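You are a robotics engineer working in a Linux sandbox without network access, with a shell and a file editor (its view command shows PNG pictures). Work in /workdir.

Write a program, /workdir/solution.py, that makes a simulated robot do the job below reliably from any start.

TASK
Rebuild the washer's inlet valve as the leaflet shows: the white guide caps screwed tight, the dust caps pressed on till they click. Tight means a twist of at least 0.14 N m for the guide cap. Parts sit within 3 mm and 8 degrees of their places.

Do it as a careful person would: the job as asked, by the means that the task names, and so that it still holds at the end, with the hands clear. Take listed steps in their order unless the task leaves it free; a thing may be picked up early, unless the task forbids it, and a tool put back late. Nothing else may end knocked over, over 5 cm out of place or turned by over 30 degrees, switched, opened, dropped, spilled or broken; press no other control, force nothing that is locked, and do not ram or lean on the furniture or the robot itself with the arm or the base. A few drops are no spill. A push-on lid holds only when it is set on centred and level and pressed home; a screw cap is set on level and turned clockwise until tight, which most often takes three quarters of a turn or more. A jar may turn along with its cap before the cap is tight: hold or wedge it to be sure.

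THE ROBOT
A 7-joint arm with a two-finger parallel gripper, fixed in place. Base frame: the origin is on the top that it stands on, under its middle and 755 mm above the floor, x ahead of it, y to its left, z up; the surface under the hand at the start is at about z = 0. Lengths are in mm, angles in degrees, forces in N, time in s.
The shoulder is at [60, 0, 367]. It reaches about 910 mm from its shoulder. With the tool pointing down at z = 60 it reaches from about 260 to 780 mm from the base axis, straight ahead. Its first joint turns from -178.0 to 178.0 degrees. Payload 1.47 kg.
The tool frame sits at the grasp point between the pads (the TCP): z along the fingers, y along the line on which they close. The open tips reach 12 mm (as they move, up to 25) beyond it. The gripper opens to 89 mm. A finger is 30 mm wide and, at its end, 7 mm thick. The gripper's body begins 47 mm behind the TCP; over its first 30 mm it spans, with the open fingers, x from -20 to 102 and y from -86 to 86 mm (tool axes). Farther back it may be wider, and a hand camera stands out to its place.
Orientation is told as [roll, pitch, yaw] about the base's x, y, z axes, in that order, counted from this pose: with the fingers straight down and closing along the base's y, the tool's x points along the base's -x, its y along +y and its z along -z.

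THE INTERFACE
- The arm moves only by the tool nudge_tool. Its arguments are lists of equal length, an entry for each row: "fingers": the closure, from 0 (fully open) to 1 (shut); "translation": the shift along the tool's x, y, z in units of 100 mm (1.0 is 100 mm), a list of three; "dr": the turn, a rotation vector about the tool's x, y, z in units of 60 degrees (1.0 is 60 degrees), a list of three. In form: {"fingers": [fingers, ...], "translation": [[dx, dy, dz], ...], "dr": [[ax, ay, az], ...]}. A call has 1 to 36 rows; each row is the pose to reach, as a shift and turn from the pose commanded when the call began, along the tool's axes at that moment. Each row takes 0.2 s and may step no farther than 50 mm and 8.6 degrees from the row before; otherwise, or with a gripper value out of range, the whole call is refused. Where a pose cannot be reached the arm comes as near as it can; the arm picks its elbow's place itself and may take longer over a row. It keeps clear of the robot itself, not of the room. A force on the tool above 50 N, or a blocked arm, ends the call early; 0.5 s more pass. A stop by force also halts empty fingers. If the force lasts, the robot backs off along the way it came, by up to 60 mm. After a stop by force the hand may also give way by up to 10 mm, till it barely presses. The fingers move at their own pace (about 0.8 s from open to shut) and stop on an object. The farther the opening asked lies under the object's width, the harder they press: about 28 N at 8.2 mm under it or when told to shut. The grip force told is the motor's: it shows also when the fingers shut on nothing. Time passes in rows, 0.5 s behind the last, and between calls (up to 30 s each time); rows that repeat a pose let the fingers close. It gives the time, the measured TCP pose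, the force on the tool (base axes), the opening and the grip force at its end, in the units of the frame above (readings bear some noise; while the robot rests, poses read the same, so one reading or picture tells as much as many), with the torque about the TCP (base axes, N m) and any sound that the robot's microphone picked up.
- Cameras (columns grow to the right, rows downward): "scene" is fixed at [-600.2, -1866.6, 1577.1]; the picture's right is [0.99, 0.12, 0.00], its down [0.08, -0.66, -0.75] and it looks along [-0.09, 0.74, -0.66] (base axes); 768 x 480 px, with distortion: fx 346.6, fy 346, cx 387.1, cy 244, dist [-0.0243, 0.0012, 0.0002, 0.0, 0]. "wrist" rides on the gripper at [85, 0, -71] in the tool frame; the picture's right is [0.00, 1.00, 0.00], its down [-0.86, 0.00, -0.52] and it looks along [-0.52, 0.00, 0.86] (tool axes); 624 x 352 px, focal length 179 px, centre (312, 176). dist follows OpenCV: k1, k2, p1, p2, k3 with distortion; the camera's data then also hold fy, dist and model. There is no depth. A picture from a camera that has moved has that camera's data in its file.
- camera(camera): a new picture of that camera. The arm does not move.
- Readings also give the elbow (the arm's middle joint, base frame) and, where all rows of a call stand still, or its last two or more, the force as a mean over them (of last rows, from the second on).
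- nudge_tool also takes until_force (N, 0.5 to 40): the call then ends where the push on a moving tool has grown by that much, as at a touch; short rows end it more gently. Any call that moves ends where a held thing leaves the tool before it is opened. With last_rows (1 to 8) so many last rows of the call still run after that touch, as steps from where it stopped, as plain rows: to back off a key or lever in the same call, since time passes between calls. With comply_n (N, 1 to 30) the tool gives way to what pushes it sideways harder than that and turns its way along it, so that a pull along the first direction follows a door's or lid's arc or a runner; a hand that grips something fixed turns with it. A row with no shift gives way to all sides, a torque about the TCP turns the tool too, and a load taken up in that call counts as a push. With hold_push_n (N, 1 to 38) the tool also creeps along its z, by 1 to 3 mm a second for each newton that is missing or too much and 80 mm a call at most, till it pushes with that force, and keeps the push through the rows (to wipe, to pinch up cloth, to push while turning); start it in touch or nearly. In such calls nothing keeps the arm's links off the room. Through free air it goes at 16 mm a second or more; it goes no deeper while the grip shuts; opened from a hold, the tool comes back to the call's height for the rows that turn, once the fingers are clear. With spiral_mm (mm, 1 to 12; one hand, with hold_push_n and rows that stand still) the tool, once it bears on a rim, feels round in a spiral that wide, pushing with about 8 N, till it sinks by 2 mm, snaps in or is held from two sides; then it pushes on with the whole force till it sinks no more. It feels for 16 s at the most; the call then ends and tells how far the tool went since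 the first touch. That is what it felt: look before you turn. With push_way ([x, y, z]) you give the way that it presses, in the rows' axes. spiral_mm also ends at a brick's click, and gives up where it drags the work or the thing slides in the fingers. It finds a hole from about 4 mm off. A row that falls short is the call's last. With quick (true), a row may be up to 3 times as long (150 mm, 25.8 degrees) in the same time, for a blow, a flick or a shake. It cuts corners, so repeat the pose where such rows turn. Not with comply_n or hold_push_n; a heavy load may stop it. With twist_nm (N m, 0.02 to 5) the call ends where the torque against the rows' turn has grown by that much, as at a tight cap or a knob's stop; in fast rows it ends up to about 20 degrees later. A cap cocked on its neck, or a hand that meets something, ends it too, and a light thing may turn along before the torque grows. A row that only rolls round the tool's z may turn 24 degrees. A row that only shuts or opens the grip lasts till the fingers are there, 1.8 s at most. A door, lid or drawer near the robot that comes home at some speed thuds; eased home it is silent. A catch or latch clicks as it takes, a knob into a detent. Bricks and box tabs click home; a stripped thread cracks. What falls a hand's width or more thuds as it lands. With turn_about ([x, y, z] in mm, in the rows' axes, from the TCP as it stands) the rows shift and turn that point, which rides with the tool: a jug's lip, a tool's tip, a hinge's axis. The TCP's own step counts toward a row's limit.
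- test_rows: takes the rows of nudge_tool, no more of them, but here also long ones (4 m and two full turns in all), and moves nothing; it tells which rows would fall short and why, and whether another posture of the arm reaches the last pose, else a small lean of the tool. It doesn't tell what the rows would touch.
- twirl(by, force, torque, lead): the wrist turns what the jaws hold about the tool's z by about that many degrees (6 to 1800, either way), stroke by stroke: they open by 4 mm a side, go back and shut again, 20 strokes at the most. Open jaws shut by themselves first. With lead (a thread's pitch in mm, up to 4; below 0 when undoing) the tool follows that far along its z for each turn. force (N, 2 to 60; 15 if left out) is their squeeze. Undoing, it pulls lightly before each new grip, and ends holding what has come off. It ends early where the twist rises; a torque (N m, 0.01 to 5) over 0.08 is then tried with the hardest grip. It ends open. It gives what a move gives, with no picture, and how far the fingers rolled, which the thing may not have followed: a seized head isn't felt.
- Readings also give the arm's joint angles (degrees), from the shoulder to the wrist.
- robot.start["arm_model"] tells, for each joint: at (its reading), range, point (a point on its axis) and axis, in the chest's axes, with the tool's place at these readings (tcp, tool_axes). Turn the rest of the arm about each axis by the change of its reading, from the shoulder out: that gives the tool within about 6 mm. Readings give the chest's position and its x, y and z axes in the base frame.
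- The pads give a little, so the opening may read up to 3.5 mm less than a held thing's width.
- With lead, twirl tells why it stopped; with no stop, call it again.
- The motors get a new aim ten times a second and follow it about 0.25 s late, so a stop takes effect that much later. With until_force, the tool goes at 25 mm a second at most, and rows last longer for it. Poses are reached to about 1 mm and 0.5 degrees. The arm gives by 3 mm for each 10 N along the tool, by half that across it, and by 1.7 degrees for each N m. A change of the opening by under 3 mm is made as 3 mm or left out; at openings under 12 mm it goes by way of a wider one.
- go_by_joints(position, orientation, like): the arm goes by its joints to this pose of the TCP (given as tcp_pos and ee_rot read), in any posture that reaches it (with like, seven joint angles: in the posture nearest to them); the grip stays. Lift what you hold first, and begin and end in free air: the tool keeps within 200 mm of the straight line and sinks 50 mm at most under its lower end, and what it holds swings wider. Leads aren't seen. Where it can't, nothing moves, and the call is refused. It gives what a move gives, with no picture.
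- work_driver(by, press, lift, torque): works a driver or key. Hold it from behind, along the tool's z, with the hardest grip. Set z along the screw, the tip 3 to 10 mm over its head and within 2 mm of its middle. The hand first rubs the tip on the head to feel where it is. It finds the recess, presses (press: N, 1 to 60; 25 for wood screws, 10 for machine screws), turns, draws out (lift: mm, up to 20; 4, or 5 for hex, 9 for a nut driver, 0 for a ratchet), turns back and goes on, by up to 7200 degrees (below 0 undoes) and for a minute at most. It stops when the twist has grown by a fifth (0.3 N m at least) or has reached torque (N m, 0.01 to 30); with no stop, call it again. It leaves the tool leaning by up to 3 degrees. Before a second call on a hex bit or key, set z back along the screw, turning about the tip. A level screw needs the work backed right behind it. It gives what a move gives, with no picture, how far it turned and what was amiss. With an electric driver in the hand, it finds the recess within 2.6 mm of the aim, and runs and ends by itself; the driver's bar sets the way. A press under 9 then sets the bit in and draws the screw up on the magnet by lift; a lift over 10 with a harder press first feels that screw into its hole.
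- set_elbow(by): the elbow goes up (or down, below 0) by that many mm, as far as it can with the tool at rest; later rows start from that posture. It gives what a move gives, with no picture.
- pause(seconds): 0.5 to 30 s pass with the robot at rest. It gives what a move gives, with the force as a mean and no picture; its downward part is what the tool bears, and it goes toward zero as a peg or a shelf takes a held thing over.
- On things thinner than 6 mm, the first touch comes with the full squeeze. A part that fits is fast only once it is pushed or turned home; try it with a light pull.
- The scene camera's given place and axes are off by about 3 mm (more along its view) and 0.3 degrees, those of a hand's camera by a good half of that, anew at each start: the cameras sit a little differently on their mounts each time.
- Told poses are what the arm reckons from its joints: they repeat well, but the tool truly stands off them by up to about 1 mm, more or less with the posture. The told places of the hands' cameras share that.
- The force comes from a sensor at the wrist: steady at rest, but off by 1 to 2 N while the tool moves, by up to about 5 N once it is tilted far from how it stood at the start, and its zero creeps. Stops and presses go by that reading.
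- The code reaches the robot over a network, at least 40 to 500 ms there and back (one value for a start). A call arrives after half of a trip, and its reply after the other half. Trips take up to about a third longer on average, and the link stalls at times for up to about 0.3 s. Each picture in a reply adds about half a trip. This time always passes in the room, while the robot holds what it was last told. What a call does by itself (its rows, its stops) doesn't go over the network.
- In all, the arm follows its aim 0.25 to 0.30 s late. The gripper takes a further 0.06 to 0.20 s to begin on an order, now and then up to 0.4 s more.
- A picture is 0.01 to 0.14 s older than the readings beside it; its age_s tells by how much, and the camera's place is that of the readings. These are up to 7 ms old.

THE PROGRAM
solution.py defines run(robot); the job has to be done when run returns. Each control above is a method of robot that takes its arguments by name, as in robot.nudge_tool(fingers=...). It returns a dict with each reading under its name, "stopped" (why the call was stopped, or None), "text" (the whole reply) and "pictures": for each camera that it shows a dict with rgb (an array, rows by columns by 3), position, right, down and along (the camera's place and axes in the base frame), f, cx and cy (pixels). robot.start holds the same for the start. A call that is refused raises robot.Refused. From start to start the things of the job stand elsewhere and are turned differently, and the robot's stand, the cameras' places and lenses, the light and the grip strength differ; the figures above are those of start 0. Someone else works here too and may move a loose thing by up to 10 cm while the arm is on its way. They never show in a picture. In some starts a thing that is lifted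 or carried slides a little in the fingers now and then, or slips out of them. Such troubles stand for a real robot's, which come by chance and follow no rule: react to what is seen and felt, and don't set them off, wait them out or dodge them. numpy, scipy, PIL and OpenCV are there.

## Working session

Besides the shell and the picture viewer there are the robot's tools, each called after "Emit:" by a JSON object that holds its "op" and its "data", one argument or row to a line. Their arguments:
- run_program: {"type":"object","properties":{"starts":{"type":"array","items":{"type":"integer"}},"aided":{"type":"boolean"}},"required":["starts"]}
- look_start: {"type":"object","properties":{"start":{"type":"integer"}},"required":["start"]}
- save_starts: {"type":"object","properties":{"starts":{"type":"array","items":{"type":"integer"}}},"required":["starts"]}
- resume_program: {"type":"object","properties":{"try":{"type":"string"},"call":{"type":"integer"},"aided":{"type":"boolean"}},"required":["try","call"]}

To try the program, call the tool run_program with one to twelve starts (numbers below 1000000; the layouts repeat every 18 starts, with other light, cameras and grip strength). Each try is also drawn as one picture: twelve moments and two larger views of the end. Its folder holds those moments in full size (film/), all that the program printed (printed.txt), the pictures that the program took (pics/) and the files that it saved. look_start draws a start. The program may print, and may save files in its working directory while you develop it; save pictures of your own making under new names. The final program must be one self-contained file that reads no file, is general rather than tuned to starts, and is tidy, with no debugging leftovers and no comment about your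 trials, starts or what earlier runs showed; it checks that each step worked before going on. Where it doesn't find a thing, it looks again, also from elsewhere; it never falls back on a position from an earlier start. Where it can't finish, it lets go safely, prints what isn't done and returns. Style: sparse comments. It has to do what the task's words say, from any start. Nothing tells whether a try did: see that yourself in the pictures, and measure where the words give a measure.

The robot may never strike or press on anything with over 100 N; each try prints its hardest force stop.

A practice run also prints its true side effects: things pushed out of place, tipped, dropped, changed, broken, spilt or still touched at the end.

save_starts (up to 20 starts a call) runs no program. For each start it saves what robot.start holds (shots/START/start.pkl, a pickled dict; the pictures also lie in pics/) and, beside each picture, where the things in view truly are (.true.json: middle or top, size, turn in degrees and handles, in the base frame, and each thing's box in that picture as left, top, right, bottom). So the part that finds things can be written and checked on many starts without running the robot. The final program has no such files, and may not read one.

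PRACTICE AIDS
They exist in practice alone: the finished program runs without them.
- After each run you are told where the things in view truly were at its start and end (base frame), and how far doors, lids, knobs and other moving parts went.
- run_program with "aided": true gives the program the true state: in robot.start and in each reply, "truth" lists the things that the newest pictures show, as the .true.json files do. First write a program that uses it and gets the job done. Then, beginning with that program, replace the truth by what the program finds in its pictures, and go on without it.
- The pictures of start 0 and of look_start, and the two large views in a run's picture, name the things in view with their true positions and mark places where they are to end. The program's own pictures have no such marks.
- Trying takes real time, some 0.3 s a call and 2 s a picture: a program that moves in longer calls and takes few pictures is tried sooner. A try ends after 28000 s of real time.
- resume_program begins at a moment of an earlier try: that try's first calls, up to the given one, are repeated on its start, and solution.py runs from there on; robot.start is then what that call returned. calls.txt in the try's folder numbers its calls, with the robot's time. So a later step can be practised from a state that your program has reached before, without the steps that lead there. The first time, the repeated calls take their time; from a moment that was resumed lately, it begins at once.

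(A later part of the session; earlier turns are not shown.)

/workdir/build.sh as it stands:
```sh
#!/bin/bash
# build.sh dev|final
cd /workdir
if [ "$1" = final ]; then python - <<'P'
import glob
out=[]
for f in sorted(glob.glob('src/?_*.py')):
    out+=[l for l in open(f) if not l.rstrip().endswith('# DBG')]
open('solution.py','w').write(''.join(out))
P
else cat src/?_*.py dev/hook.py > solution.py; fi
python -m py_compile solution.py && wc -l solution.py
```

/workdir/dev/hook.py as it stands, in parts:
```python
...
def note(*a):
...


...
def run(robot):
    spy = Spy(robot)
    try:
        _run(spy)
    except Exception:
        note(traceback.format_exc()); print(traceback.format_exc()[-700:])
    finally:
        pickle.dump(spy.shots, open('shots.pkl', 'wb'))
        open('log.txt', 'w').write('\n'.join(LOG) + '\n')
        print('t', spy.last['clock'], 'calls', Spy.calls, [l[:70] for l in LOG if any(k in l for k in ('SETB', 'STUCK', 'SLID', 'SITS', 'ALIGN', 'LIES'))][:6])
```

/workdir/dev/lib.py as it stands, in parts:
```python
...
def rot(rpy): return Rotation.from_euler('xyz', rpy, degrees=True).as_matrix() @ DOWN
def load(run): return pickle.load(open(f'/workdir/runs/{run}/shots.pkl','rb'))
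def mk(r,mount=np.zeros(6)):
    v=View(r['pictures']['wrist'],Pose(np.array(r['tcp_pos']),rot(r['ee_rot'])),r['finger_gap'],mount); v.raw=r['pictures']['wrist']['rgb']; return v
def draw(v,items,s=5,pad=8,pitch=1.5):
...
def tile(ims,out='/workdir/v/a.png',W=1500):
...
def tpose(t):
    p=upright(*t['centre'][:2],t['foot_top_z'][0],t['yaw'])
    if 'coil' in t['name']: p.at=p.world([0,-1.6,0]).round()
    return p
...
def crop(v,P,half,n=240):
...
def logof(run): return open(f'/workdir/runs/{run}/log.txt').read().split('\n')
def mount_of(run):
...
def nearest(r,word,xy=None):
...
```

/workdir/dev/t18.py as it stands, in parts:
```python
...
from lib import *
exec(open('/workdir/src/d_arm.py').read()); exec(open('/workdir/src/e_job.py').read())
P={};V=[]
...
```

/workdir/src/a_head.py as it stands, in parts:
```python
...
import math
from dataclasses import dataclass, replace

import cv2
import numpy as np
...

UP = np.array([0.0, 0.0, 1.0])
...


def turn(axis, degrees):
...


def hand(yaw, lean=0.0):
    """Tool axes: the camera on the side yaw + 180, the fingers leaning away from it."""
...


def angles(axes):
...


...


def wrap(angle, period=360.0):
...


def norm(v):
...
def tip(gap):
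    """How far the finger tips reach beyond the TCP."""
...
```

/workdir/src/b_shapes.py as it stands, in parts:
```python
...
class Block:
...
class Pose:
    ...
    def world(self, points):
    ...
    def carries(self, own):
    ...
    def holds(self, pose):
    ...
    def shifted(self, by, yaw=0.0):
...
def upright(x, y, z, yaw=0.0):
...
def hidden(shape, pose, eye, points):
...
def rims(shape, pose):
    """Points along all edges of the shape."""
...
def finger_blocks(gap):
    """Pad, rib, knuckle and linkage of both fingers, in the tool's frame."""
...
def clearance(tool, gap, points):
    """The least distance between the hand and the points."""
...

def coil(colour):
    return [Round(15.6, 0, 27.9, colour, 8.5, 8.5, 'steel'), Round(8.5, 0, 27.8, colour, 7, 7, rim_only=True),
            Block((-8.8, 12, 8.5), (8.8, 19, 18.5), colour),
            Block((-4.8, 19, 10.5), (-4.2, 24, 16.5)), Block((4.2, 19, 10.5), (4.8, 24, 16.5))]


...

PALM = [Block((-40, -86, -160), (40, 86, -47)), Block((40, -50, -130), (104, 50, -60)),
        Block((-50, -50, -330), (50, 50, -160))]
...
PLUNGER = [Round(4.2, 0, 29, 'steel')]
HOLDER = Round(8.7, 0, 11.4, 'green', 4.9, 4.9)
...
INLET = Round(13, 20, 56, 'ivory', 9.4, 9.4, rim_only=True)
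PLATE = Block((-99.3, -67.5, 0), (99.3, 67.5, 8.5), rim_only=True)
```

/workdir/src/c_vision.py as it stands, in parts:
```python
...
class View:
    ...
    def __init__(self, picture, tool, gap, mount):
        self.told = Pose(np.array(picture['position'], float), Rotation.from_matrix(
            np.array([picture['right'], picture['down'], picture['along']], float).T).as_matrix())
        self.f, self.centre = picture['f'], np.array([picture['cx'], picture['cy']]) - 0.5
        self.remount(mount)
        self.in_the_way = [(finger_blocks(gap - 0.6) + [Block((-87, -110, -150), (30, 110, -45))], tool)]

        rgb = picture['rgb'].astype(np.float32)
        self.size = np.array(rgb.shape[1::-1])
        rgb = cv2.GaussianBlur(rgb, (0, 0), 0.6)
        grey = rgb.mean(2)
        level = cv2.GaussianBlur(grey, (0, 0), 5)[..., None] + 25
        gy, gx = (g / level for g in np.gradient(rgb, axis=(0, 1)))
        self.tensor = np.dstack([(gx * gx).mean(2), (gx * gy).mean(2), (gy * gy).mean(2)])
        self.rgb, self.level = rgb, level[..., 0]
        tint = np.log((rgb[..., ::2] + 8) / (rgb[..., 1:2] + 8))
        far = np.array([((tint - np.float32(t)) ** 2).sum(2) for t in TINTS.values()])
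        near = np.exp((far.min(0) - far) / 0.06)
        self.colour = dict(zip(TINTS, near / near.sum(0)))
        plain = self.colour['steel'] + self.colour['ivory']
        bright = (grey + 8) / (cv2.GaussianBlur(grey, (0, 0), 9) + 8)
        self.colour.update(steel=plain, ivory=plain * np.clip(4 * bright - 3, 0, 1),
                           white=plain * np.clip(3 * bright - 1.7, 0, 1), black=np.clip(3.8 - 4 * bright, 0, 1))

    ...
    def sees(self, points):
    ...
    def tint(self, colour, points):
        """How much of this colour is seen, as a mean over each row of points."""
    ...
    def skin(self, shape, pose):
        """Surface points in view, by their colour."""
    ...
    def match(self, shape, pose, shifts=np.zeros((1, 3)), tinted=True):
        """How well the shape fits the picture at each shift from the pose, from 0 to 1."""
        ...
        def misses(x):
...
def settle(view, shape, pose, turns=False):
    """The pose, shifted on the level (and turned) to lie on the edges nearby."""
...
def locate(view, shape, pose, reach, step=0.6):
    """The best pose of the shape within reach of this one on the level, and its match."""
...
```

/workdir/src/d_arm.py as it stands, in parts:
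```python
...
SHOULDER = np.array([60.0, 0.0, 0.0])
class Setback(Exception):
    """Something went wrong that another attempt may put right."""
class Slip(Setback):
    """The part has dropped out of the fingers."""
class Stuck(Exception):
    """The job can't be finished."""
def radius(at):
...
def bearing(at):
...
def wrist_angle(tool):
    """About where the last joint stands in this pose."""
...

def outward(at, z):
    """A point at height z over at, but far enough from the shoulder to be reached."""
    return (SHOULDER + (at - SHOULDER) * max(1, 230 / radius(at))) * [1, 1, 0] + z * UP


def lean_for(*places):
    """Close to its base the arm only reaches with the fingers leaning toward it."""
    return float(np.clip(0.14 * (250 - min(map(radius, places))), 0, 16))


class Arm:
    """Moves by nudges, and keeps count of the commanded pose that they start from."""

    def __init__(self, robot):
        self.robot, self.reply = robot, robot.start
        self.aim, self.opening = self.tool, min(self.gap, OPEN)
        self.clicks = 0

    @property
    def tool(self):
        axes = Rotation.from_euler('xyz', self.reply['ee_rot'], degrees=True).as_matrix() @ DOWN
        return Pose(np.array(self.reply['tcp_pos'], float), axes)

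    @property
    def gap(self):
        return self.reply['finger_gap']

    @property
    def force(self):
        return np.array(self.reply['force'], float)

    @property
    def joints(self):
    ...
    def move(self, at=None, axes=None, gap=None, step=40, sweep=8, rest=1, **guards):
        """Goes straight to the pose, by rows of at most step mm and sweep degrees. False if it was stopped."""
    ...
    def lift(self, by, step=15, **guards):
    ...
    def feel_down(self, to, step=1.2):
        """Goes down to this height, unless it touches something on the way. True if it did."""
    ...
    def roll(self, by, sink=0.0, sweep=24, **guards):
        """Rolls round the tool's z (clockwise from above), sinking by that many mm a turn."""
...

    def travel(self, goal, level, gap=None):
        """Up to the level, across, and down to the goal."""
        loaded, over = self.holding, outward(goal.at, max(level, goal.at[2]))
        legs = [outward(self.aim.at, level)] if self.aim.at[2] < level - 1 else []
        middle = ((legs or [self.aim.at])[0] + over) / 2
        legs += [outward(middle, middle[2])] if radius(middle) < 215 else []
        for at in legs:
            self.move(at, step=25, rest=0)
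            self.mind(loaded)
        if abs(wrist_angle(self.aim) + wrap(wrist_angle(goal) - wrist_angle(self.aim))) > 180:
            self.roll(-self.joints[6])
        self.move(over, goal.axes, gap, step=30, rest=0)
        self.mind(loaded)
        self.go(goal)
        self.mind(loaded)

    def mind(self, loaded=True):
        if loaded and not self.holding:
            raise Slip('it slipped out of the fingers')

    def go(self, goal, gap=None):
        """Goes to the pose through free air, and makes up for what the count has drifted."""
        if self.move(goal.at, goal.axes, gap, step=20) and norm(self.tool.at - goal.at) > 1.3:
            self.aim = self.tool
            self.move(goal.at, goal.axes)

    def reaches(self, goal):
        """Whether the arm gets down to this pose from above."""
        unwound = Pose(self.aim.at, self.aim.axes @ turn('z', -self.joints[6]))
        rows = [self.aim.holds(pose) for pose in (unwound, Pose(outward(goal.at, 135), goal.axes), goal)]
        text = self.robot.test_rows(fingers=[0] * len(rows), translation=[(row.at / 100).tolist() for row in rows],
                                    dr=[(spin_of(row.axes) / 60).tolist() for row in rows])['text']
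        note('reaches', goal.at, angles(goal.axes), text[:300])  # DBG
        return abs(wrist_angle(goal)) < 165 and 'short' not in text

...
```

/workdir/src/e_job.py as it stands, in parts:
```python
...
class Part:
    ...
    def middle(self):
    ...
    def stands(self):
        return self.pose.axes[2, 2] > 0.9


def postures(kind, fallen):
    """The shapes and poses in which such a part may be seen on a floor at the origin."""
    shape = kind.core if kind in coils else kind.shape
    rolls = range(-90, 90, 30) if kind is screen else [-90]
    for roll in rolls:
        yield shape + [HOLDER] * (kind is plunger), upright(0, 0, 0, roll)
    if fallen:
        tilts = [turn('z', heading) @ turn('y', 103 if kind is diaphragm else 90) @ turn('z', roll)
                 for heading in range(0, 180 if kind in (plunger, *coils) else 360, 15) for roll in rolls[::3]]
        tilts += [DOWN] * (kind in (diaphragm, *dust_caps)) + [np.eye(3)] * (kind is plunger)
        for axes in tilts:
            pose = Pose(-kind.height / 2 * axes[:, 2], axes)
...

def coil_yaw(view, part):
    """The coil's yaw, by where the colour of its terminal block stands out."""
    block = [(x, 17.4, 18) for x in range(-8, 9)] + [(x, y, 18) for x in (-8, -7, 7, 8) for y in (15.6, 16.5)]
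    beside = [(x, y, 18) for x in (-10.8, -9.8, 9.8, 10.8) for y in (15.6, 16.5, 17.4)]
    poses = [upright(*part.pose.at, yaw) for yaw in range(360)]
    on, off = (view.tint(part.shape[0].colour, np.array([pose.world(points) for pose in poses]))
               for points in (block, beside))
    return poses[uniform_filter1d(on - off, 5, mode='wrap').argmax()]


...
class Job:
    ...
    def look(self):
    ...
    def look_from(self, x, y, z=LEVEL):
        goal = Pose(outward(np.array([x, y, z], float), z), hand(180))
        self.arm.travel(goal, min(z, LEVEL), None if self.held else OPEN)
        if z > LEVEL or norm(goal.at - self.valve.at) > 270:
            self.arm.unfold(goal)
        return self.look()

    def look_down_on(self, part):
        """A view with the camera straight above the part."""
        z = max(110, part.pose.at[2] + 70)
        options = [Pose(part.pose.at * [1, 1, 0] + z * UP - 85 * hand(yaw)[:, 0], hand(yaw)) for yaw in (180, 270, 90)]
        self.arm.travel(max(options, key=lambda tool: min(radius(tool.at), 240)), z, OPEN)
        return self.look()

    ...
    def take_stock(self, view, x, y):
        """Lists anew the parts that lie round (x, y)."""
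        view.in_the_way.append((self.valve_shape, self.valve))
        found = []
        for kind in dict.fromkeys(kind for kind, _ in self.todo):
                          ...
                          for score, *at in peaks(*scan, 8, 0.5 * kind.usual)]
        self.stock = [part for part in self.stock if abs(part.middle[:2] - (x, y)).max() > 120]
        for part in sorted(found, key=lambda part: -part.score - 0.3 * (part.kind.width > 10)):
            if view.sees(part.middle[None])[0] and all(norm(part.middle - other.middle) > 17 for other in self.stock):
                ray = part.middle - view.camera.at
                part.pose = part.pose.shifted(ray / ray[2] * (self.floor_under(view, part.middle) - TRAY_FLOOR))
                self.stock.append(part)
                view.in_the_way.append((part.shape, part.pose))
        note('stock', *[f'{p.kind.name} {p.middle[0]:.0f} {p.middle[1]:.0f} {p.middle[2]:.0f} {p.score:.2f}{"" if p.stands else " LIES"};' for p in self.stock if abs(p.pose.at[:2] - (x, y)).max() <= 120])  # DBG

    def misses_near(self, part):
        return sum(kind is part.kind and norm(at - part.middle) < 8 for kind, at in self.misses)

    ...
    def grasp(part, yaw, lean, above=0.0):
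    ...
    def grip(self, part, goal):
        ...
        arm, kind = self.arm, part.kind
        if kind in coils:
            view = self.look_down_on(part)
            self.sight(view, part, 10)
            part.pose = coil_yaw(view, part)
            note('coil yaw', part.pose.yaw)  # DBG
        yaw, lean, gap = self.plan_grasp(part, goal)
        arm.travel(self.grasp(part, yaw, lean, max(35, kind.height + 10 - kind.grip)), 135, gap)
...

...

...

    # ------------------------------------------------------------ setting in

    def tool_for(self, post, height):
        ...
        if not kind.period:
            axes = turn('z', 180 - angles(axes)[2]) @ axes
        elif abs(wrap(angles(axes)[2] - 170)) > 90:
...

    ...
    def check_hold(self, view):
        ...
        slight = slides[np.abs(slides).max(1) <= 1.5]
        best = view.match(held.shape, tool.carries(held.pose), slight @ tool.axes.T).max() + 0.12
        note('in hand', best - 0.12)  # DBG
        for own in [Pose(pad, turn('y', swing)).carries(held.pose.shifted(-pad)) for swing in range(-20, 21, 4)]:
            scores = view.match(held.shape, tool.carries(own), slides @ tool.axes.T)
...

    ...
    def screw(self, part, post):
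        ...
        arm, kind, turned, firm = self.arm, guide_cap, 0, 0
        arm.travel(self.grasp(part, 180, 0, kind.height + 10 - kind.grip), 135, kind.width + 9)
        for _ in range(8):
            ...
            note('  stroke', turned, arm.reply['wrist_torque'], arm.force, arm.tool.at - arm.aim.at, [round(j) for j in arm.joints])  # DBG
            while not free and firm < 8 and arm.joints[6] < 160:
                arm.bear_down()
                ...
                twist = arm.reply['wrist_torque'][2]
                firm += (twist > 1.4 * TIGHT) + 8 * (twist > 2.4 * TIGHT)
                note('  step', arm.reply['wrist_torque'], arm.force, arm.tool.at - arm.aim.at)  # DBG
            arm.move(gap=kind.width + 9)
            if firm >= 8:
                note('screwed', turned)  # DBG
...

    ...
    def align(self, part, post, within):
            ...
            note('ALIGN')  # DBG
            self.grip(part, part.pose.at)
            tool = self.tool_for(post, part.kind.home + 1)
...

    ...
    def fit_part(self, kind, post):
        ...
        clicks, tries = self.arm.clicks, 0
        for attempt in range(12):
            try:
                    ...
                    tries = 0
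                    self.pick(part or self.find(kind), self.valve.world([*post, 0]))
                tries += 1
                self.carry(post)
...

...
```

```bash
cd /workdir && awk '/^#1[0-2][0-9] |^#2[0-1][0-9] |^#3[0-2][0-9] /' runs/012_start20/log.txt | grep -v " valve \[\| down \|in hand" | sed 's/\[\[\[.*//; s/; another posture.*/ another/; s/; no clear.*/ noclear/' | cut -c1-220 | head -70
```

```text
#102    pic t162 [214.80 -126.40 100.60] gap 10.40 J [41 -44 -88 166 -67 61 17] [valve diaphragm [209.00 -127.00 75.00] -120.00 0 67.00] 
#110    pic t174 [246.00 -191.90 134.90] gap 88.80 J [22 -54 -83 163 -72 58 3] [valve diaphragm [207.00 -191.00 48.00] -90.00 0 40.00] 
#110 check 0.67 0.75
#110 ===== plunger [64 -20]
#118    pic t185 [267.50 99.60 150.60] gap 88.80 J [24 -28 2 177 2 31 24] [guide cap [300.00 95.00 35.00] -90.00 0 5.00] 
#118 stock guide cap 299 166 35 1.14; guide cap 299 94 35 1.06; guide cap 299 25 35 0.87; plunger 240 160 20 1.11; plunger 240 31 20 1.01; plunger 239 94 20 0.88;
#119 reaches [241.03 160.00 45.78] [0.00 -1.23 180.00] every row is in reach
#119 grasp 7.10 180 1.23 23
#122    pic t193 [240.70 160.30 80.90] gap 22.80 J [33 0 10 173 7 8 36] [steel plunger [240.00 160.00 20.00] -90.00 0 5.00] 
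#122 near plunger 0.10 [239.31 160.28 5.00] -90.00
#122 SETBACK it is not where it was seen
#129    pic t202 [245.60 -192.00 134.80] gap 88.40 J [-18 -16 -34 169 -21 25 -32] [valve diaphragm [207.00 -191.00 48.00] -90.00 0 40.00] 
#129 check 0.00 -2.00
#202    pic t323 [356.00 194.10 149.70] gap 88.80 J [13 -1 21 153 1 29 33] [guide cap [272.00 152.00 35.00] -90.00 0 5.00] 
#202 stock guide cap 272 152 35 1.05; guide cap 300 95 35 0.64;
#205    pic t331 [290.00 -14.10 149.70] gap 88.80 J [-3 -27 -1 176 -1 31 -3] [guide cap [300.00 25.00 35.00] -90.00 0 5.00] 
#205 stock screen 215 -109 19 0.60;
#210    pic t342 [162.10 206.50 150.30] gap 88.80 J [62 -27 2 176 2 31 63] [steel plunger [240.00 160.00 20.00] -90.00 0 5.00] 
#210 stock plunger 240 160 20 1.05; screen 83 214 11 0.56; plunger 240 96 20 0.56;
#211 reaches [240.08 159.35 45.78] [0.00 -1.38 165.00] every row is in reach
#211 grasp 2.68 165 1.38 23
#214    pic t350 [239.90 159.50 80.90] gap 23.10 J [51 0 -8 173 8 8 50] [steel plunger [240.00 160.00 20.00] -90.00 0 5.00] 
#214 near plunger 0.08 [242.12 160.69 5.00] -90.00
#214 SETBACK it is not where it was seen
#301    pic t526 [267.10 99.70 150.00] gap 88.80 J [24 -27 3 176 3 31 24] [guide cap [300.00 95.00 35.00] -90.00 0 5.00] 
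#301 stock guide cap 270 152 35 1.17; guide cap 299 94 35 1.05; guide cap 299 25 35 0.88;
#305    pic t538 [260.10 -498.40 150.40] gap 88.80 J [-71 27 3 112 -2 41 -67] [red solenoid coil [297.00 -495.00 19.00] -90.00 0 5.00] 
#305 stock blue coil 294 -429 19 1.21; blue dust cap 177 -459 24 1.11; yellow coil 294 -560 19 1.10; red coil 296 -495 19 1.02; red dust cap 177 -530 24 1.02; screen 234 -530 16 0.82; screen 234 -459 16 0.82;
#309    pic t550 [355.90 -5.40 149.80] gap 88.80 J [-2 -12 1 164 0 28 -1] [guide cap [300.00 25.00 35.00] -90.00 0 5.00] 
#309 stock guide cap 298 26 35 1.05; guide cap 300 94 35 0.81; screen 421 -89 11 0.57;
#313    pic t560 [356.10 194.00 150.00] gap 88.80 J [13 -1 20 153 1 29 32] [guide cap [272.00 152.00 35.00] -90.00 0 5.00] 
#313 stock guide cap 272 152 35 1.02; guide cap 300 95 35 0.65; plunger 310 114 20 0.52;
#314 reaches [313.81 114.50 45.56] [0.00 -7.68 180.00] every row is in reach
#314 grasp 2.10 180 7.68 23
#316 >> stopped in row 4: the force on the tool passed its limit at 56 N (the readings are from after the stop); the commanded pose is now the measured one [313.10 114.60 135.50] [313.40 114.20 89.10]
#316 SETBACK the hand met something
#322    pic t576 [246.10 -192.00 135.70] gap 88.40 J [-27 -14 -23 170 -14 24 -36] [steel plunger [206.00 -191.00 62.00] -90.00 0 47.00] 
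#322 check 0.00 -2.00
#329    pic t585 [266.80 99.70 149.60] gap 88.40 J [23 -27 4 177 4 31 23] [guide cap [300.00 95.00 35.00] -90.00 0 5.00] 
#329 stock guide cap 270 152 35 1.15; guide cap 299 96 35 1.04; guide cap 299 25 35 0.90;
```

```bash
cd /workdir && cat > dev/t25.py <<'P'
exec(open('/workdir/dev/lib.py').read())
run='012_start20'; S=dict(load(run)); ims=[]
for c in (118,122,210,214,301):
    r=S[c]; v=mk(r,mount_of(run)); print(c,[t['centre'] for t in r['truth'] if 'guide' in t['name']])
    ims.append(crop(v,[240,160,20],35,300))
    P=upright(240.3,160,5); sh=PLUNGER+[HOLDER]; q,s=locate(v,sh,P,2); print(s,v.match(sh,q,tinted=False),[(c,float(v.tint(c,p[None])[0].round(2))) for c,p in v.skin(sh,q)])
    ims.append(draw(v,[(sh,q)],300))
tile(ims,W=1600)
P
python dev/t25.py
```

```text
118 [[300.0, 165.0, 35.0], [300.0, 95.0, 35.0], [300.0, 25.0, 35.0]]
0.33693617108734353 [0.42] [('steel', 0.5799999833106995), ('green', 0.9900000095367432)]
122 [[272.0, 152.0, 35.0], [300.0, 95.0, 35.0], [300.0, 25.0, 35.0]]
0.09393683436789156 [0.2] [('steel', 0.8600000143051147), ('green', 0.14000000059604645)]
210 [[272.0, 152.0, 35.0], [300.0, 95.0, 35.0], [300.0, 25.0, 35.0]]
0.3854749735702601 [0.35] [('steel', 0.9900000095367432), ('green', 0.8799999952316284)]
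214 [[272.0, 152.0, 35.0], [300.0, 95.0, 35.0], [300.0, 25.0, 35.0]]
0.08174304811425015 [0.22] [('steel', 0.9599999785423279), ('green', 0.0)]
301 [[272.0, 152.0, 35.0], [300.0, 95.0, 35.0], [300.0, 25.0, 35.0]]
0.04325692879540765 [0.1] [('steel', 0.7699999809265137), ('green', 0.1899999976158142)]
```

View /workdir/v/a.png

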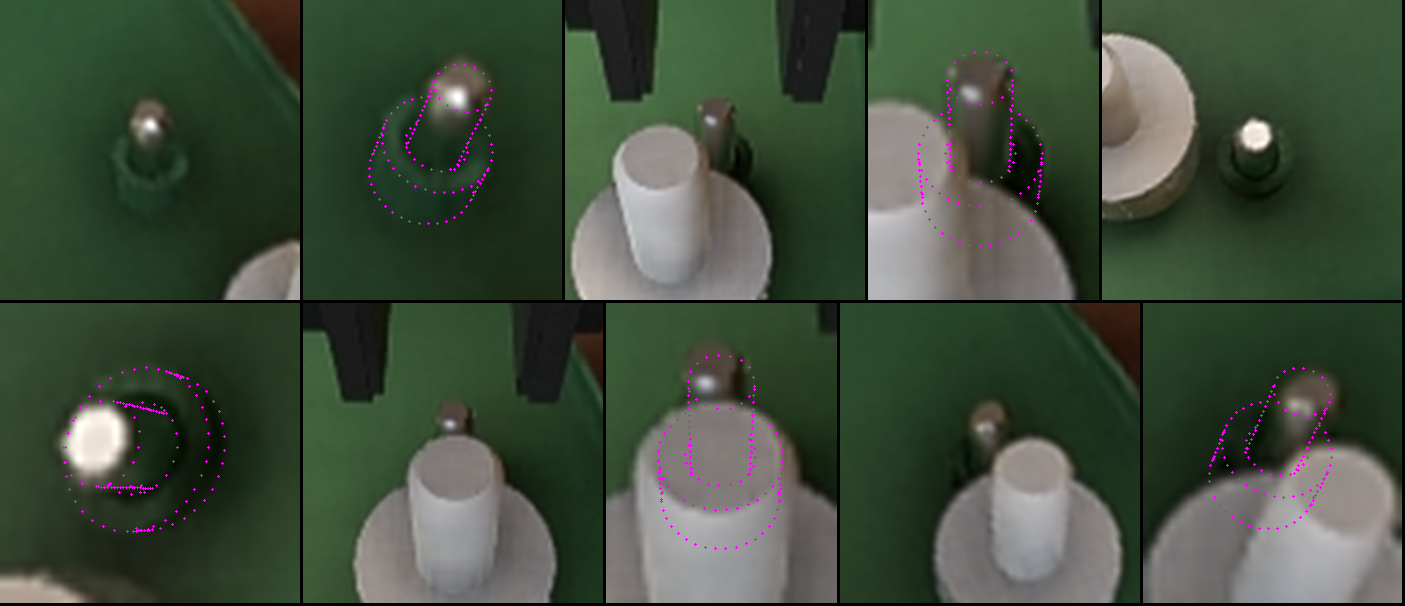

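```bash
cd /workdir && f(){ awk -v a=$2 -v b=$3 '{n=substr($1,2)+0} n>=a&&n<=b' runs/012_start$1/log.txt | grep -v " valve \[\|reaches" | sed 's/J \[[^]]*\]//; s/\[\[\[[^O]*//' | cut -c1-230; echo; }; f 19 706 726; f 26 212 232; f 24 90 108; grep -B6 -A12 ALIGN runs/012_start19/log.txt | grep "coil yaw\|ALIGN"; grep -B6 -A12 ALIGN runs/012_start26/log.txt | grep "coil yaw\|ALIGN"; f 23 100 106
```

```text
#708    pic t1050 [177.50 -510.20 48.60] gap 46.40  [blue dust cap [178.00 -510.00 25.00] -90.00 0 5.00] 
#708 between 0.69 [-0.14 0.03 0.00]
#712 >> heard: thud [177.10 -509.90 151.90] [229.60 -384.30 151.10]
#712 >> stopped in row 5: the held thing left the tool; the commanded pose is now the measured one [177.10 -509.90 151.90] [229.60 -384.30 151.10]
#712 SETBACK it slipped out of the fingers
#717    pic t1062 [257.70 -225.50 135.10] gap 88.80  [yellow solenoid coil [221.00 -223.00 76.00] -98.00 0 62.00] ODD [[blue dust cap [248.00 -513.00 21.00] 63.00 90]]
#717 check 0.04 -2.00
#722    pic t1069 [285.40 47.10 150.00] gap 88.80  [red solenoid coil [228.00 -160.00 76.00] -98.00 0 62.00] ODD [[blue dust cap [248.00 -513.00 21.00] 63.00 90]]
#722 stock
#726    pic t1087 [256.50 -550.50 150.60] gap 88.80  [blue dust cap [248.00 -513.00 21.00] 63.00 90 3.00] ODD [[blue dust cap [248.00 -513.00 21.00] 63.00 90]]
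#726 stock blue dust cap 250 -514 21 0.92 LIES;
#726 STUCK it has fallen over

#214    pic t386 [300.00 65.60 41.90] gap 52.00  [guide cap [300.00 65.00 35.00] -90.00 0 5.00] 
#214 between 0.53 [-0.18 0.04 0.00]
#217 SETBACK it slipped out of the fingers
#218 >> heard: thud [299.20 65.50 127.20] [299.60 65.50 127.10]
#222    pic t399 [271.70 -270.40 134.70] gap 88.40  [steel plunger [231.00 -272.00 62.00] -90.00 0 47.00] 
#222 check 0.12 -2.00
#227    pic t406 [289.90 -2.20 150.10] gap 88.40  [guide cap [300.00 -5.00 35.00] -90.00 0 5.00] 
#227 stock guide cap 300 66 35 1.11; guide cap 300 -5 35 1.04; guide cap 300 -76 35 0.82;
#228 grasp 7.10 180 0.17 52
#231    pic t426 [299.80 66.30 99.10] gap 52.40  [guide cap [300.00 66.00 35.00] -90.00 0 5.00] 
#231 near guide cap 0.62 [299.94 66.02 5.00] -90.00

#90    pic t160 [233.80 -20.10 39.20] gap 28.10  [valve diaphragm [230.00 -20.00 13.00] -90.00 0 5.00] 
#90 between 0.66 [-0.14 0.07 0.00]
#96    pic t170 [273.10 -169.60 102.10] gap 8.70  [valve diaphragm [269.00 -169.00 75.00] -90.00 0 67.00] 
#96 in hand 0.00
#96 SLID 0.32 [-11.85 12.01 -89.42] [-4.50 0.00 4.50]
#98 down 43.21 [0.00 0.00] [-0.10 0.00 -0.10]
#100 down 42.61 [-0.01 0.00] [-0.10 0.30 -0.10]
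#102 down 42.21 [-0.35 0.30] [0.20 0.10 0.10]
#104 down 42.01 [0.04 -0.63] [0.20 0.00 0.40]
#106 down 42.01 [0.07 -0.63] [0.20 0.10 0.00]
#108 down 41.91 [-0.26 -0.33] [0.10 0.20 0.30]

#552 coil yaw -91.00 -96.49
#552 ALIGN
#555 coil yaw -91.00
#571 coil yaw -98.00 -96.49
#554 coil yaw -92.00 -85.67
#554 ALIGN
#557 coil yaw -93.00
#573 coil yaw -84.00 -85.67
#102    pic t184 [265.90 51.90 73.80] gap 27.60  [valve diaphragm [266.00 52.00 13.00] -96.00 0 5.00] 
#102 near diaphragm 0.44 [266.25 51.60 5.00] -90.00
#105    pic t188 [268.60 51.10 39.10] gap 27.60  [valve diaphragm [266.00 52.00 13.00] -96.00 0 5.00] 
#105 between 0.26 [-0.38 -0.10 0.00]
#105 SETBACK it is not between the fingers
```

```bash
cd /workdir && cat > dev/t26.py <<'P'
exec(open('/workdir/dev/lib.py').read())
import collections
runs=[r.split('/')[-1] for r in sorted(glob.glob('/workdir/runs/'+sys.argv[1]+'_*'))]
sc=collections.defaultdict(list); fa=collections.defaultdict(list); V=[]
for run in runs:
    S=dict(load(run)); out=[]
    for l in logof(run):
        w=l.split()
        if '=====' in l: col=w[2]
        if 'coil yaw' in l:
            r=S[int(w[0][1:])]; cam=np.array(r['pictures']['wrist']['position'])
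            t=nearest(r,'coil',cam[:2]); out.append('%s%d/%d'%('T' if t['foot_top_z'][0]<20 else '',float(w[3])-t['yaw'],t['yaw']-(float(w[4]) if len(w)>4 else -90)))
        if ' valve [' in l and 'pic' not in l: V.append(float(w[-1]))
        if ' stock ' in l and '20' not in run[-2:]:
            r=S[int(w[0][1:])] if int(w[0][1:]) in S and int(w[0][1:])>30 else None
            if r:
              for e in l.split('stock ')[1].split(';')[:-1]:
                e=e.replace(' LIES','').split(); x,y,z,s=map(float,e[-4:]); k=' '.join(e[:-4])
                ok=any(k.split()[-1] in t['name'] and math.dist((x,y),t['centre'][:2])<9 for rr in (r,) for t in rr['truth'])
                (sc if ok else fa)[k.split()[-1] if 'dust' not in k else 'dust'].append(s)
    print(run,' '.join(out))
for k in sc: print(k,np.percentile(sc[k],[0,5,50]),len(sc[k]),'not in truth',sorted(fa[k])[-8:])
print('valve',np.percentile(V,[0,1,5,50]))
P
python dev/t26.py 012; grep -h "screwed" runs/012*/log.txt | awk '{printf "%s ",$3}'; echo; grep -h -B1 "screwed" runs/012*/log.txt | grep step | awk '{printf "%s ",$5}'; echo; grep -h "pressed" runs/012*/log.txt | awk '{printf "%s/%s/%s ",$5,$6,$7}'; echo; grep -h ">> " runs/012*/log.txt | grep -v "snap" | sed 's/^#[0-9]* //' | sed 's/[-0-9.]\+/N/g' | cut -c1-150 | sort | uniq -c
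```

```text
012_start19 T1/0 -2/-1 T-1/0 2/3 2/-3 0/-1 T0/0 0/0
012_start20 
012_start21 T0/0 0/1 T0/0 0/0 T-1/0 0/0 1/1 0/0 0/0
012_start22 T1/0 -1/-1 T1/0 0/0 T0/0 1/0 -1/0 0/0 1/0
012_start23 T0/0 1/0 T0/0 1/0 T-1/0 -2/0 -1/0 1/0 1/0
012_start24 T0/0 -2/0 T-1/0 1/1 T0/0 -2/0 0/0 0/0 -2/0
012_start25 T1/0 0/0 T-1/0 1/1 T0/0 0/0 0/-1 1/0 -1/0
012_start26 T1/0 -2/-1 T1/0 -1/-5 -2/-1 0/1 T1/0 0/-1 -2/-1 -1/1 -1/-1
cap [0.8  0.84 1.01] 177 not in truth []
diaphragm [0.57 0.61 0.92] 46 not in truth []
plunger [0.66 0.79 0.92] 111 not in truth [0.5, 0.51]
coil [0.95 1.   1.19] 42 not in truth []
dust [0.83 0.86 1.05] 92 not in truth []
screen [0.71 0.72 0.82] 63 not in truth [0.5, 0.51, 0.55, 0.56, 0.57, 0.6, 0.6]
valve [0.38 0.39 0.43 0.56]
1090.50 1097.10 1107.30 1086.60 1078.60 1085.50 1089.90 1086.80 1123.40 1082.40 1086.50 1111.80 1078.30 1089.50 1097.80 1103.80 1089.40 1082.90 1101.30 1086.50 1087.80 
0.53] 0.56] 0.52] 0.23] 0.44] 0.42] 0.43] 0.32] 0.31] 0.56] 0.36] 0.35] 0.49] 0.25] 0.45] 0.27] 0.26] 0.30] 0.27] 0.27] 0.35] 
4.70]/-3.94/0 15.40]/1.36/1 5.90]/0.56/0 16.60]/1.36/1 17.90]/1.36/1 5.20]/-2.04/0 4.70]/-3.14/0 4.90]/-3.53/0 6.30]/-0.94/0 17.70]/1.26/1 23.10]/1.06/1 4.60]/-0.84/0 27.40]/1.46/1 25.60]/1.46/1 7.00]/-3.74/0 17.80]/1.36/1 15.70]/1.56/1 23.70]/1.16/1 13.10]/1.36/1 4.70]/-1.04/0 16.80]/1.46/1 15.40]/1.66/1 
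      2 >> heard: thud [N N N] [N N N]
      2 >> out of reach, approached as far as the arm can: row N (row N: joint N, N at its end (N is at the shoulder); short by N mm and N degrees) [N N N] [N
      3 >> stopped in row N: the force on the tool passed its limit at N N (the readings are from after the stop); the commanded pose is now the measured one 
      3 >> stopped in row N: the held thing left the tool; the commanded pose is now the measured one [N N N] [N N N]
```

```bash
cd /workdir && for f in runs/012*/log.txt; do awk '/=====/{k=$3 $4} / check /{c=$3"/"$4; if(p){print FILENAME, k, before, p, "->", c; p=""}} /pressed/&&k!~/dust/{p=$5 $6; before=c}' $f | cut -c6-; done; grep -h "out of reach" runs/012*/log.txt | cut -c1-220;  python - <<'P'
exec(open('dev/lib.py').read())
for s in range(19,27):
    S=load(f'012_start{s}'); last={}
    for c,r in S:
        for t in r['truth']:
            if any(k in t['name'] for k in ('diaph','plung','screen')) and 35<t['foot_top_z'][0]<53 and r['finger_gap']>25:
                last[(t['name'].split()[1][:4],round(t['centre'][1]/30))]=(t['foot_top_z'][0],t['tilt'])
    print(s,' '.join(f'{k[0]}{v[0]:.0f}/{v[1]}' for k,v in last.items()))
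P
```

```text
012_start19/log.txt diaphragm[0 0.51/3.00 4.70]-3.94 -> 0.54/-0.25
012_start21/log.txt screen[-36 0.39/2.25 5.90]0.56 -> 0.33/-0.25
012_start22/log.txt diaphragm[64 0.55/3.75 5.20]-2.04 -> 0.60/0.50
012_start22/log.txt diaphragm[0 0.49/4.25 4.70]-3.14 -> 0.64/-0.25
012_start22/log.txt diaphragm[-64 0.52/3.75 4.90]-3.53 -> 0.72/0.25
012_start22/log.txt plunger[0 0.36/2.25 6.30]-0.94 -> 0.36/-0.50
012_start23/log.txt plunger[-64 0.42/2.00 4.60]-0.84 -> 0.45/1.50
012_start24/log.txt diaphragm[-64 0.34/3.25 7.00]-3.74 -> 0.62/0.75
012_start26/log.txt plunger[64 0.40/2.25 4.70]-1.04 -> 0.44/1.50
#478 >> out of reach, approached as far as the arm can: row 4 (row 4: joint 2, 4 at its end (1 is at the shoulder); short by 20.0 mm and 0.0 degrees) [161.70 206.40 150.10] [186.40 112.00 150.10]
#480 >> out of reach, approached as far as the arm can: row 1 (row 1: joint 2, 4 at its end (1 is at the shoulder); short by 30.0 mm and 0.0 degrees) [186.70 111.60 150.10] [190.60 102.70 151.20]
19 diap40/0 diap40/0 diap40/0 plun47/0 plun47/0 plun47/0 scre46/0 scre46/0
20 diap40/0 diap40/0 diap40/0 plun47/0 plun47/0
21 diap40/0 diap40/0 diap40/0 plun47/0 diap40/0 plun47/0 plun47/0 scre46/0 scre46/0
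22 diap40/0 diap40/0 diap40/0 plun47/0 plun47/0 plun47/0 scre46/0 scre46/0
23 diap40/0 diap40/0 diap40/0 plun47/0 plun47/0 plun47/0 scre46/0 scre46/0
24 diap40/0 diap40/0 diap40/0 plun47/0 plun47/0 plun47/0 scre46/0 scre46/0
25 diap40/0 diap40/0 diap40/0 plun47/0 plun47/0 plun47/0 scre46/0 scre46/0
26 diap40/0 diap40/0 diap40/0 plun47/0 plun47/0 plun47/0 scre46/0 scre46/0
```

```bash
cd /workdir && python - <<'P'
s=open('src/a_head.py').read()
s=s.replace("from dataclasses import dataclass, replace\n","from dataclasses import dataclass, replace\nfrom itertools import product\n")
open('src/a_head.py','w').write(s)

s=open('src/b_shapes.py').read()
s=s.replace('''def coil(colour):''','''def lowest(tool, gap):
    """The height of the hand's lowest corner."""
    return min(tool.world(list(product(*zip(block.lo, block.hi))))[:, 2].min() for block in finger_blocks(gap) + PALM)


def coil(colour):''')
s=s.replace('''PLATE = Block((-99.3, -67.5, 0), (99.3, 67.5, 8.5), rim_only=True)
''','''PLATE = Block((-99.3, -67.5, 0), (99.3, 67.5, 8.5), rim_only=True)
TRAY = Block((-108, -108, 0), (108, 108, 12), rim_only=True)
''')
s=s.replace("PALM = [","LENS = (85, 0, -71)\nPALM = [")
open('src/b_shapes.py','w').write(s)

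s=open('src/d_arm.py').read()
a=s.index('def outward'); b=s.index('def lean_for')
s=s[:a]+'''def outward(at, z, farthest=math.inf):
    """A point at height z over at, but far enough from the shoulder to be reached."""
    return (SHOULDER + (at - SHOULDER) * np.clip(radius(at), 230, farthest) / radius(at)) * [1, 1, 0] + z * UP


'''+s[b:]
a=s.index('    def travel'); b=s.index('    def reaches')
s=s[:a]+'''    def travel(self, goal, level, gap=None):
        """Up to the level, across and round the base, and down to the goal."""
        loaded, over = self.holding, outward(goal.at, max(level, goal.at[2]))
        legs = [outward(self.aim.at, level)] if self.aim.at[2] < level - 1 else []
        line = np.linspace((legs or [self.aim.at])[0], over, 6)[1:-1]
        for at in legs + [outward(at, at[2]) for at in line if radius(at) < 215]:
            self.move(at, step=25, rest=0)
            self.mind(loaded)
        if abs(wrist_angle(self.aim) + wrap(wrist_angle(goal) - wrist_angle(self.aim))) > 180:
            self.roll(-self.joints[6])
        self.move(over, goal.axes, gap, step=30, rest=0)
        self.mind(loaded)
        self.go(goal)

    def mind(self, loaded=True):
        if loaded and not self.holding:
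            raise Slip('it slipped out of the fingers')

    def go(self, goal):
        """Goes to the pose, warily if that is low down, and makes up for what the count has drifted."""
        loaded, guard = self.holding, {'until_force': 10} if goal.at[2] < min(self.aim.at[2] - 3, 130) else {}
        there = self.move(goal.at, goal.axes, step=20, **guard)
        if there and norm(self.tool.at - goal.at) > 1.3:
            self.aim = self.tool
            self.move(goal.at, goal.axes)
        self.mind(loaded)
        if not there:
            raise Setback('the hand met something')

'''+s[b:]
open('src/d_arm.py','w').write(s)

s=open('src/e_job.py').read()
s=s.replace('''        return self.pose.axes[2, 2] > 0.9
''','''        return self.pose.axes[2, 2] > 0.9

    @property
    def points(self):
        return rims(self.shape, self.pose)

    def above(self, tool):
        """The tool raised till the fingers are clear of the part."""
        return tool.shifted(max(12, self.points[:, 2].max() + 8 - lowest(tool, self.kind.width)) * UP)

    def lookout(self, tool):
        """The tool raised to where it has a close view of the part."""
        return tool.shifted(max(35, self.above(tool).at[2] - tool.at[2]) * UP)
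''')
s=s.replace('''def coil_yaw(''','''def top_grasp(part, yaw, lean=0.0, aside=0.0):
    axes = hand(yaw, lean)
    return Pose(part.pose.at + part.kind.grip * UP - axes @ [aside, 0, tip(part.kind.width)], axes)


def top_grasps(part, goal):
    """Ways to take a standing part and bring it to the goal: the tool's pose, the opening, and how awkward it is."""
    kind = part.kind
    plain = part.pose.yaw + kind.across if kind.period else 180
    turns = (0, -9, 9, -18, 18) if kind in coils else (0, 180) if kind is screen else range(-90, 91, 15)
    leans = {lean_for(part.pose.at, goal), lean_for(part.pose.at), 0}
    for by, lean, spare, aside in product(turns, leans, (14, 8), (0, -8, 8)):
        cost = 0.004 * abs(by) + 0.1 * (max(leans) - lean) + 0.15 * (14 - spare) + 0.12 * abs(aside)
        yield top_grasp(part, plain + by, lean, aside), kind.width + spare, cost


def side_grasps(part):
    """Ways to take a fallen part, as for top_grasps; the more upright it can then be held, the better."""
    kind, axis = part.kind, part.pose.axes[:, 2]
    heading = math.degrees(math.atan2(axis[1], axis[0]))
    yaws = range(90, 271, 45) if axis[2] < -0.9 else (heading, heading + 180)
    leans = (0, -15, 15, -30, 30) if kind.width > 25 else (0,)
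    inward = turn('z', bearing(part.middle)) @ turn('y', lean_for(part.middle)) @ turn('z', -bearing(part.middle))
    floor = part.points[:, 2].min()
    for yaw, lean, depth, spare in product(yaws, leans, (7, 3), (14, 8)):
        axes = inward @ hand(yaw, lean)
        tool = Pose(part.pose.world(19.5 * UP) - axes[:, 2] * (tip(kind.girth) - depth), axes)
        tool = tool.shifted(max(0, floor + 1.5 - lowest(tool, kind.girth)) * UP)
        cost = 0.04 * righting(tool.holds(part.pose))[0] + 0.15 * (7 - depth) + 0.15 * (14 - spare)
        yield tool, kind.girth + spare, cost


def righting(own):
    """The least tilt at which a part held like this can be set down, and the hand's lean for that."""
    return min((math.degrees(math.acos(np.clip((hand(0, lean) @ own.axes)[2, 2], -1, 1))), lean)
               for lean in range(-60, 36))


def coil_yaw(''')
s=s.replace('''    @property
    def core(self):''','''    @property
    def girth(self):
        return 2 * self.shape[0].r

    @property
    def core(self):''')
s=s.replace("goal = Pose(outward(np.array([x, y, z], float), z), hand(180))","goal = Pose(outward(np.array([x, y, z], float), z, 670), hand(180))")
s=s.replace("z = max(110, part.pose.at[2] + 70)","z = max(120, part.pose.at[2] + 70)")
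s=s.replace("z * UP - 85 * hand(yaw)[:, 0]","z * UP - LENS[0] * hand(yaw)[:, 0]")
s=s.replace('''        self.stock = [part for part in self.stock if abs(part.middle[:2] - (x, y)).max() > 120]
''','''        known = [part for part in self.stock if abs(part.middle[:2] - (x, y)).max() <= 120]
        self.stock = [part for part in self.stock if part not in known]
''')
s=s.replace('''            if view.sees(part.middle[None])[0] and all(norm(part.middle - other.middle) > 17 for other in self.stock):
''','''            if view.sees(part.middle[None])[0] and self.is_new(part):
''')
s=s.replace('''                view.in_the_way.append((part.shape, part.pose))
        note('stock''','''                view.in_the_way.append((part.shape, part.pose))
        self.stock += [part for part in known if self.is_new(part) and view.sees(part.points).mean() < 0.85]
        note('stock''')
a=s.index('    def misses_near'); b=s.index('    # ------------------------------------------------------------ setting in')
s=s[:a]+'''    def is_new(self, part):
        return all(norm(part.middle - other.middle) > 17 for other in self.stock)

    def misses_near(self, part):
        return sum(kind is part.kind and norm(at - part.middle) < 8 for kind, at in self.misses)

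    def find(self, kind):
        """Looks for such a part on the trays, then round them, and at last also for one that has fallen over."""
        def promise(part):
            return part.score - 0.15 * self.misses_near(part)

        def best_round(spot, reach=120):
            return max((part for part in self.stock if part.kind is kind and self.misses_near(part) < 4
                        and abs(part.middle[:2] - spot).max() <= reach), key=promise, default=None)

        spots = list(self.trays)
        for x, y in self.trays:
            out = math.copysign(100, y - self.valve.at[1])
            spots += [(x + 100, y + out), (x - 100, y + out), (x + 25, y - 2 * out), (x - 100, y - 1.2 * out)]
        for _ in range(2):
            for spot in sorted(spots, key=lambda spot: -promise(best_round(spot)) if best_round(spot) else 0):
                self.take_stock(self.look_from(spot[0] + 20, spot[1]), *spot)
                if best_round(spot) and best_round(spot).score > 0.66:
                    return best_round(spot)
            if best_round(0, math.inf):
                return best_round(0, math.inf)
            self.dropped.add(kind)
        raise Stuck(f'no {kind.name} is in sight')

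    # ------------------------------------------------------------ picking up

    def fixtures(self):
        """Points to keep off: the valve, the trays' rims, the leaflet that leans between them, and what is beyond."""
        x, ys = max(x for x, _ in self.trays), [y for _, y in self.trays]
        leaflet = [(x + 145 + 0.74 * z, y, z) for y in np.arange(min(ys) + 100, max(ys) - 90, 15) for z in range(0, 270, 15)]
        beyond = [(x + 285, y, z) for y in range(-900, 400, 30) for z in range(0, 160, 30)]
        return np.concatenate([rims(self.valve_shape, self.valve), np.reshape(leaflet + beyond, (-1, 3))]
                              + [rims([TRAY], upright(x, y, 0)) for x, y in self.trays])

    def neighbours(self, part):
        return [other for other in self.stock
                if 17 < norm(other.middle - part.middle) < 170 and self.misses_near(other) < 2]

    def choose(self, part, grasps):
        """The best grasp in reach: the tool's pose, the opening, and the part that is in its way or view, if any."""
        fixed, own, others = self.fixtures(), part.points, {other: other.points for other in self.neighbours(part)}
        fixed = fixed[np.linalg.norm(fixed - part.middle, axis=1) < 300]
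        options = []
        for tool, gap, cost in grasps:
            eye = part.lookout(tool).world(LENS)
            rooms = {other: min(clearance(tool, gap, points), 5) - 12 * hidden(other.shape, other.pose, eye, own).mean()
                     for other, points in others.items()}
            room = min(clearance(tool, gap, fixed), 5)
            if room > 0.3:
                blocker = min((other for other in rooms if rooms[other] < 1.2), key=rooms.get, default=None)
                options.append((cost - min([room, *rooms.values()]), tool, gap, blocker))
        options.sort(key=lambda option: option[0])
        unreached, skip = [], 2 * self.misses_near(part)
        for _, tool, gap, blocker in options[skip:] + options[:skip]:
            if not any(np.allclose(tool.axes, axes) for axes in unreached):
                if self.arm.reaches(tool):
                    note('grasp', _, angles(tool.axes), gap, tool.holds(part.pose).at, blocker and blocker.kind.name)  # DBG
                    return tool, gap, blocker
                unreached.append(tool.axes)
        raise Setback('it is out of reach')

    def sight(self, view, part, reach):
        """Corrects the part's pose by this view."""
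        view.in_the_way += [(other.shape, other.pose) for other in self.neighbours(part)]
        turns = part.kind is screen or not part.stands
        pose, score = max((locate(view, part.shape, part.pose.shifted(0, by), reach)
                           for by in (range(-18, 19, 6) if turns else [0])), key=lambda found: found[1])
        note('near', part.kind.name, score, pose.at, pose.yaw)  # DBG
        if score < 0.5 * part.kind.usual:
            raise Setback('it is not where it was seen')
        part.pose = settle(view, part.shape, pose, turns)

    def grip(self, part, tool, gap):
        """Takes hold of the part by this grasp, corrected by a close look."""
        arm, kind, hold = self.arm, part.kind, part.pose.holds(tool)
        arm.travel(part.lookout(tool), 135, gap)
        self.sight(self.look(), part, 10)
        tool = part.pose.carries(hold)
        arm.go(part.above(tool))
        if not any(arm.move(tool.at, step=5, until_force=6) for _ in range(2)) and arm.tool.at[2] > tool.at[2] + 2:
            raise Setback('the fingers met something beside it')
        pose, score = locate(self.look(), part.shape, part.pose, 5)
        note('between', score, pose.at - part.pose.at)  # DBG
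        if score > 0.5 * kind.usual and norm(pose.at - part.pose.at) > 3 and part.stands:
            raise Setback('it is not between the fingers')
        arm.move(gap=max(0, kind.width - kind.squeeze), rest=2)
        if not (arm.holding and kind.width - 6 < arm.gap < (kind.width if part.stands else kind.girth + 4) + 4):
            raise Setback('the fingers did not get hold of it')
        own = arm.tool.holds(part.pose)
        self.held, self.taken_from = Part(kind, kind.shape, Pose(own.at * [1, 0, 1], own.axes)), arm.aim

    def sight_coil(self, part, reach):
        view = self.look_down_on(part)
        self.sight(view, part, reach)
        part.pose = coil_yaw(view, part)
        note('coil yaw', part.pose.yaw, self.valve.yaw if part.pose.at[2] > 20 else -90)  # DBG

    def pick(self, part, goal=None):
        """Lifts the part. If it is meant for a goal, another part that is in the way is put aside first."""
        try:
            if part.stands and part.kind in coils:
                self.sight_coil(part, 10)
            grasps = top_grasps(part, part.pose.at if goal is None else goal) if part.stands else side_grasps(part)
            tool, gap, blocker = self.choose(part, grasps)
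            if blocker and goal is not None:
                self.pick(blocker)
                self.put_aside()
                raise Setback(f'a {blocker.kind.name} was in its way')
            self.grip(part, tool, gap)
        except Setback:
            self.misses.append((part.kind, part.middle))
            raise
        self.stock = [other for other in self.stock if other is not part]
        self.misses = [(kind, at) for kind, at in self.misses if norm(at - part.middle) > 100]
        self.arm.lift(22, step=10)
        self.arm.mind()

    def let_go(self):
        kind, self.held = self.held.kind, None
        self.arm.move(gap=self.arm.gap + 12)
        self.arm.lift(kind.height - kind.grip + 10)

    def set_down(self, tool):
        self.arm.travel(tool.shifted(22 * UP), 160)
        self.arm.feel_down(tool.at[2] - 2)
        self.let_go()

    def put_aside(self):
        """Sets the held part on the table in front of a tray, as upright as the hand can."""
        held, gap = self.held, self.arm.gap + 12
        points = np.concatenate([self.fixtures()] + [part.points for part in self.stock])
        spots = [np.array([x + 155, y + math.copysign(out, y - self.valve.at[1]), 0])
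                 for x, y in self.trays for out in (0, 40, 80, 120)]
        options = []
        for spot, yaw in product(spots, range(90, 271, 45)):
            tool = Pose(np.zeros(3), hand(yaw, righting(held.pose)[1]))
            part = Part(held.kind, held.kind.core, tool.carries(held.pose))
            tool.at = spot - np.r_[part.middle[:2], min(part.points[:, 2].min(), lowest(tool, gap) - 1.5)]
            room = min(clearance(tool, gap, points), np.linalg.norm(points - spot, axis=1).min() - 20, 25)
            if room > 3 and norm(spot) < 745:
                options.append((0.02 * abs(yaw - 180) + 0.01 * norm(spot - self.arm.aim.at) - room, spot, tool))
        for _, spot, tool in sorted(options, key=lambda option: option[0]):
            if self.arm.reaches(tool):
                note('ASIDE', spot, angles(tool.axes), righting(held.pose))  # DBG
                self.set_down(tool)
                self.stock.append(Part(held.kind, held.kind.core, upright(*spot), 0.5))
                return
        self.set_down(self.taken_from)

'''+s[b:]
s=s.replace("axes = turn('z', 180 - angles(axes)[2]) @ axes","axes = turn('z', self.valve.yaw + kind.across - angles(axes)[2]) @ axes")
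s=s.replace('''        best = view.match(held.shape, tool.carries(held.pose), slight @ tool.axes.T).max() + 0.12
        note('in hand', best - 0.12)  # DBG
''','''        best = max(view.match(held.shape, tool.carries(held.pose), slight @ tool.axes.T).max() + 0.12, 0.4)
        note('in hand', view.match(held.shape, tool.carries(held.pose), slight @ tool.axes.T).max())  # DBG
''')
s=s.replace("arm.travel(self.grasp(part, 180, 0, kind.height + 10 - kind.grip), 135, kind.width + 9)","arm.travel(part.above(top_grasp(part, 180)), 135, kind.width + 9)")
s=s.replace("firm < 8 and","firm < 10 and").replace("+ 8 * (twist","+ 10 * (twist").replace("if firm >= 8","if firm >= 10")
s=s.replace('''            view = self.look_down_on(part)
            self.sight(view, part, 3)
            part.pose = coil_yaw(view, part)
            note('coil yaw', part.pose.yaw, self.valve.yaw)  # DBG
''','''            self.sight_coil(part, 3)
''')
s=s.replace("self.grip(part, part.pose.at)","self.grip(part, *self.choose(part, top_grasps(part, part.pose.at))[:2])")
s=s.replace('''                    self.pick(part or self.find(kind), self.valve.world([*post, 0]))
''','''                    part = part or self.find(kind)
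                    self.pick(part, self.valve.world([*post, 0]))
                    if not part.stands:
                        self.put_aside()
                        raise Setback('it had to be stood up')
''')
s=s.replace("for attempt in range(12)","for attempt in range(16)")
open('src/e_job.py','w').write(s)
P
sed -i "s/'ALIGN', 'LIES'/'ALIGN', 'ASIDE'/" dev/hook.py; ./build.sh dev; grep -n "^#7[01][0-9] \|^#6[89][0-9] " runs/012_start19/log.txt | grep "=====" ; head -30 runs/012_start19/log.txt | grep calib | cut -c1-150
```

```text
1295 solution.py
372:#696 ===== blue dust cap [36 45]
#27 calibration [238.70 -225.48 -97.10 -1.16 0.84 1.59 0.27 -0.26 -0.23] [0.55 0.64 0.70 0.66 0.72 0.69 0.63]
```

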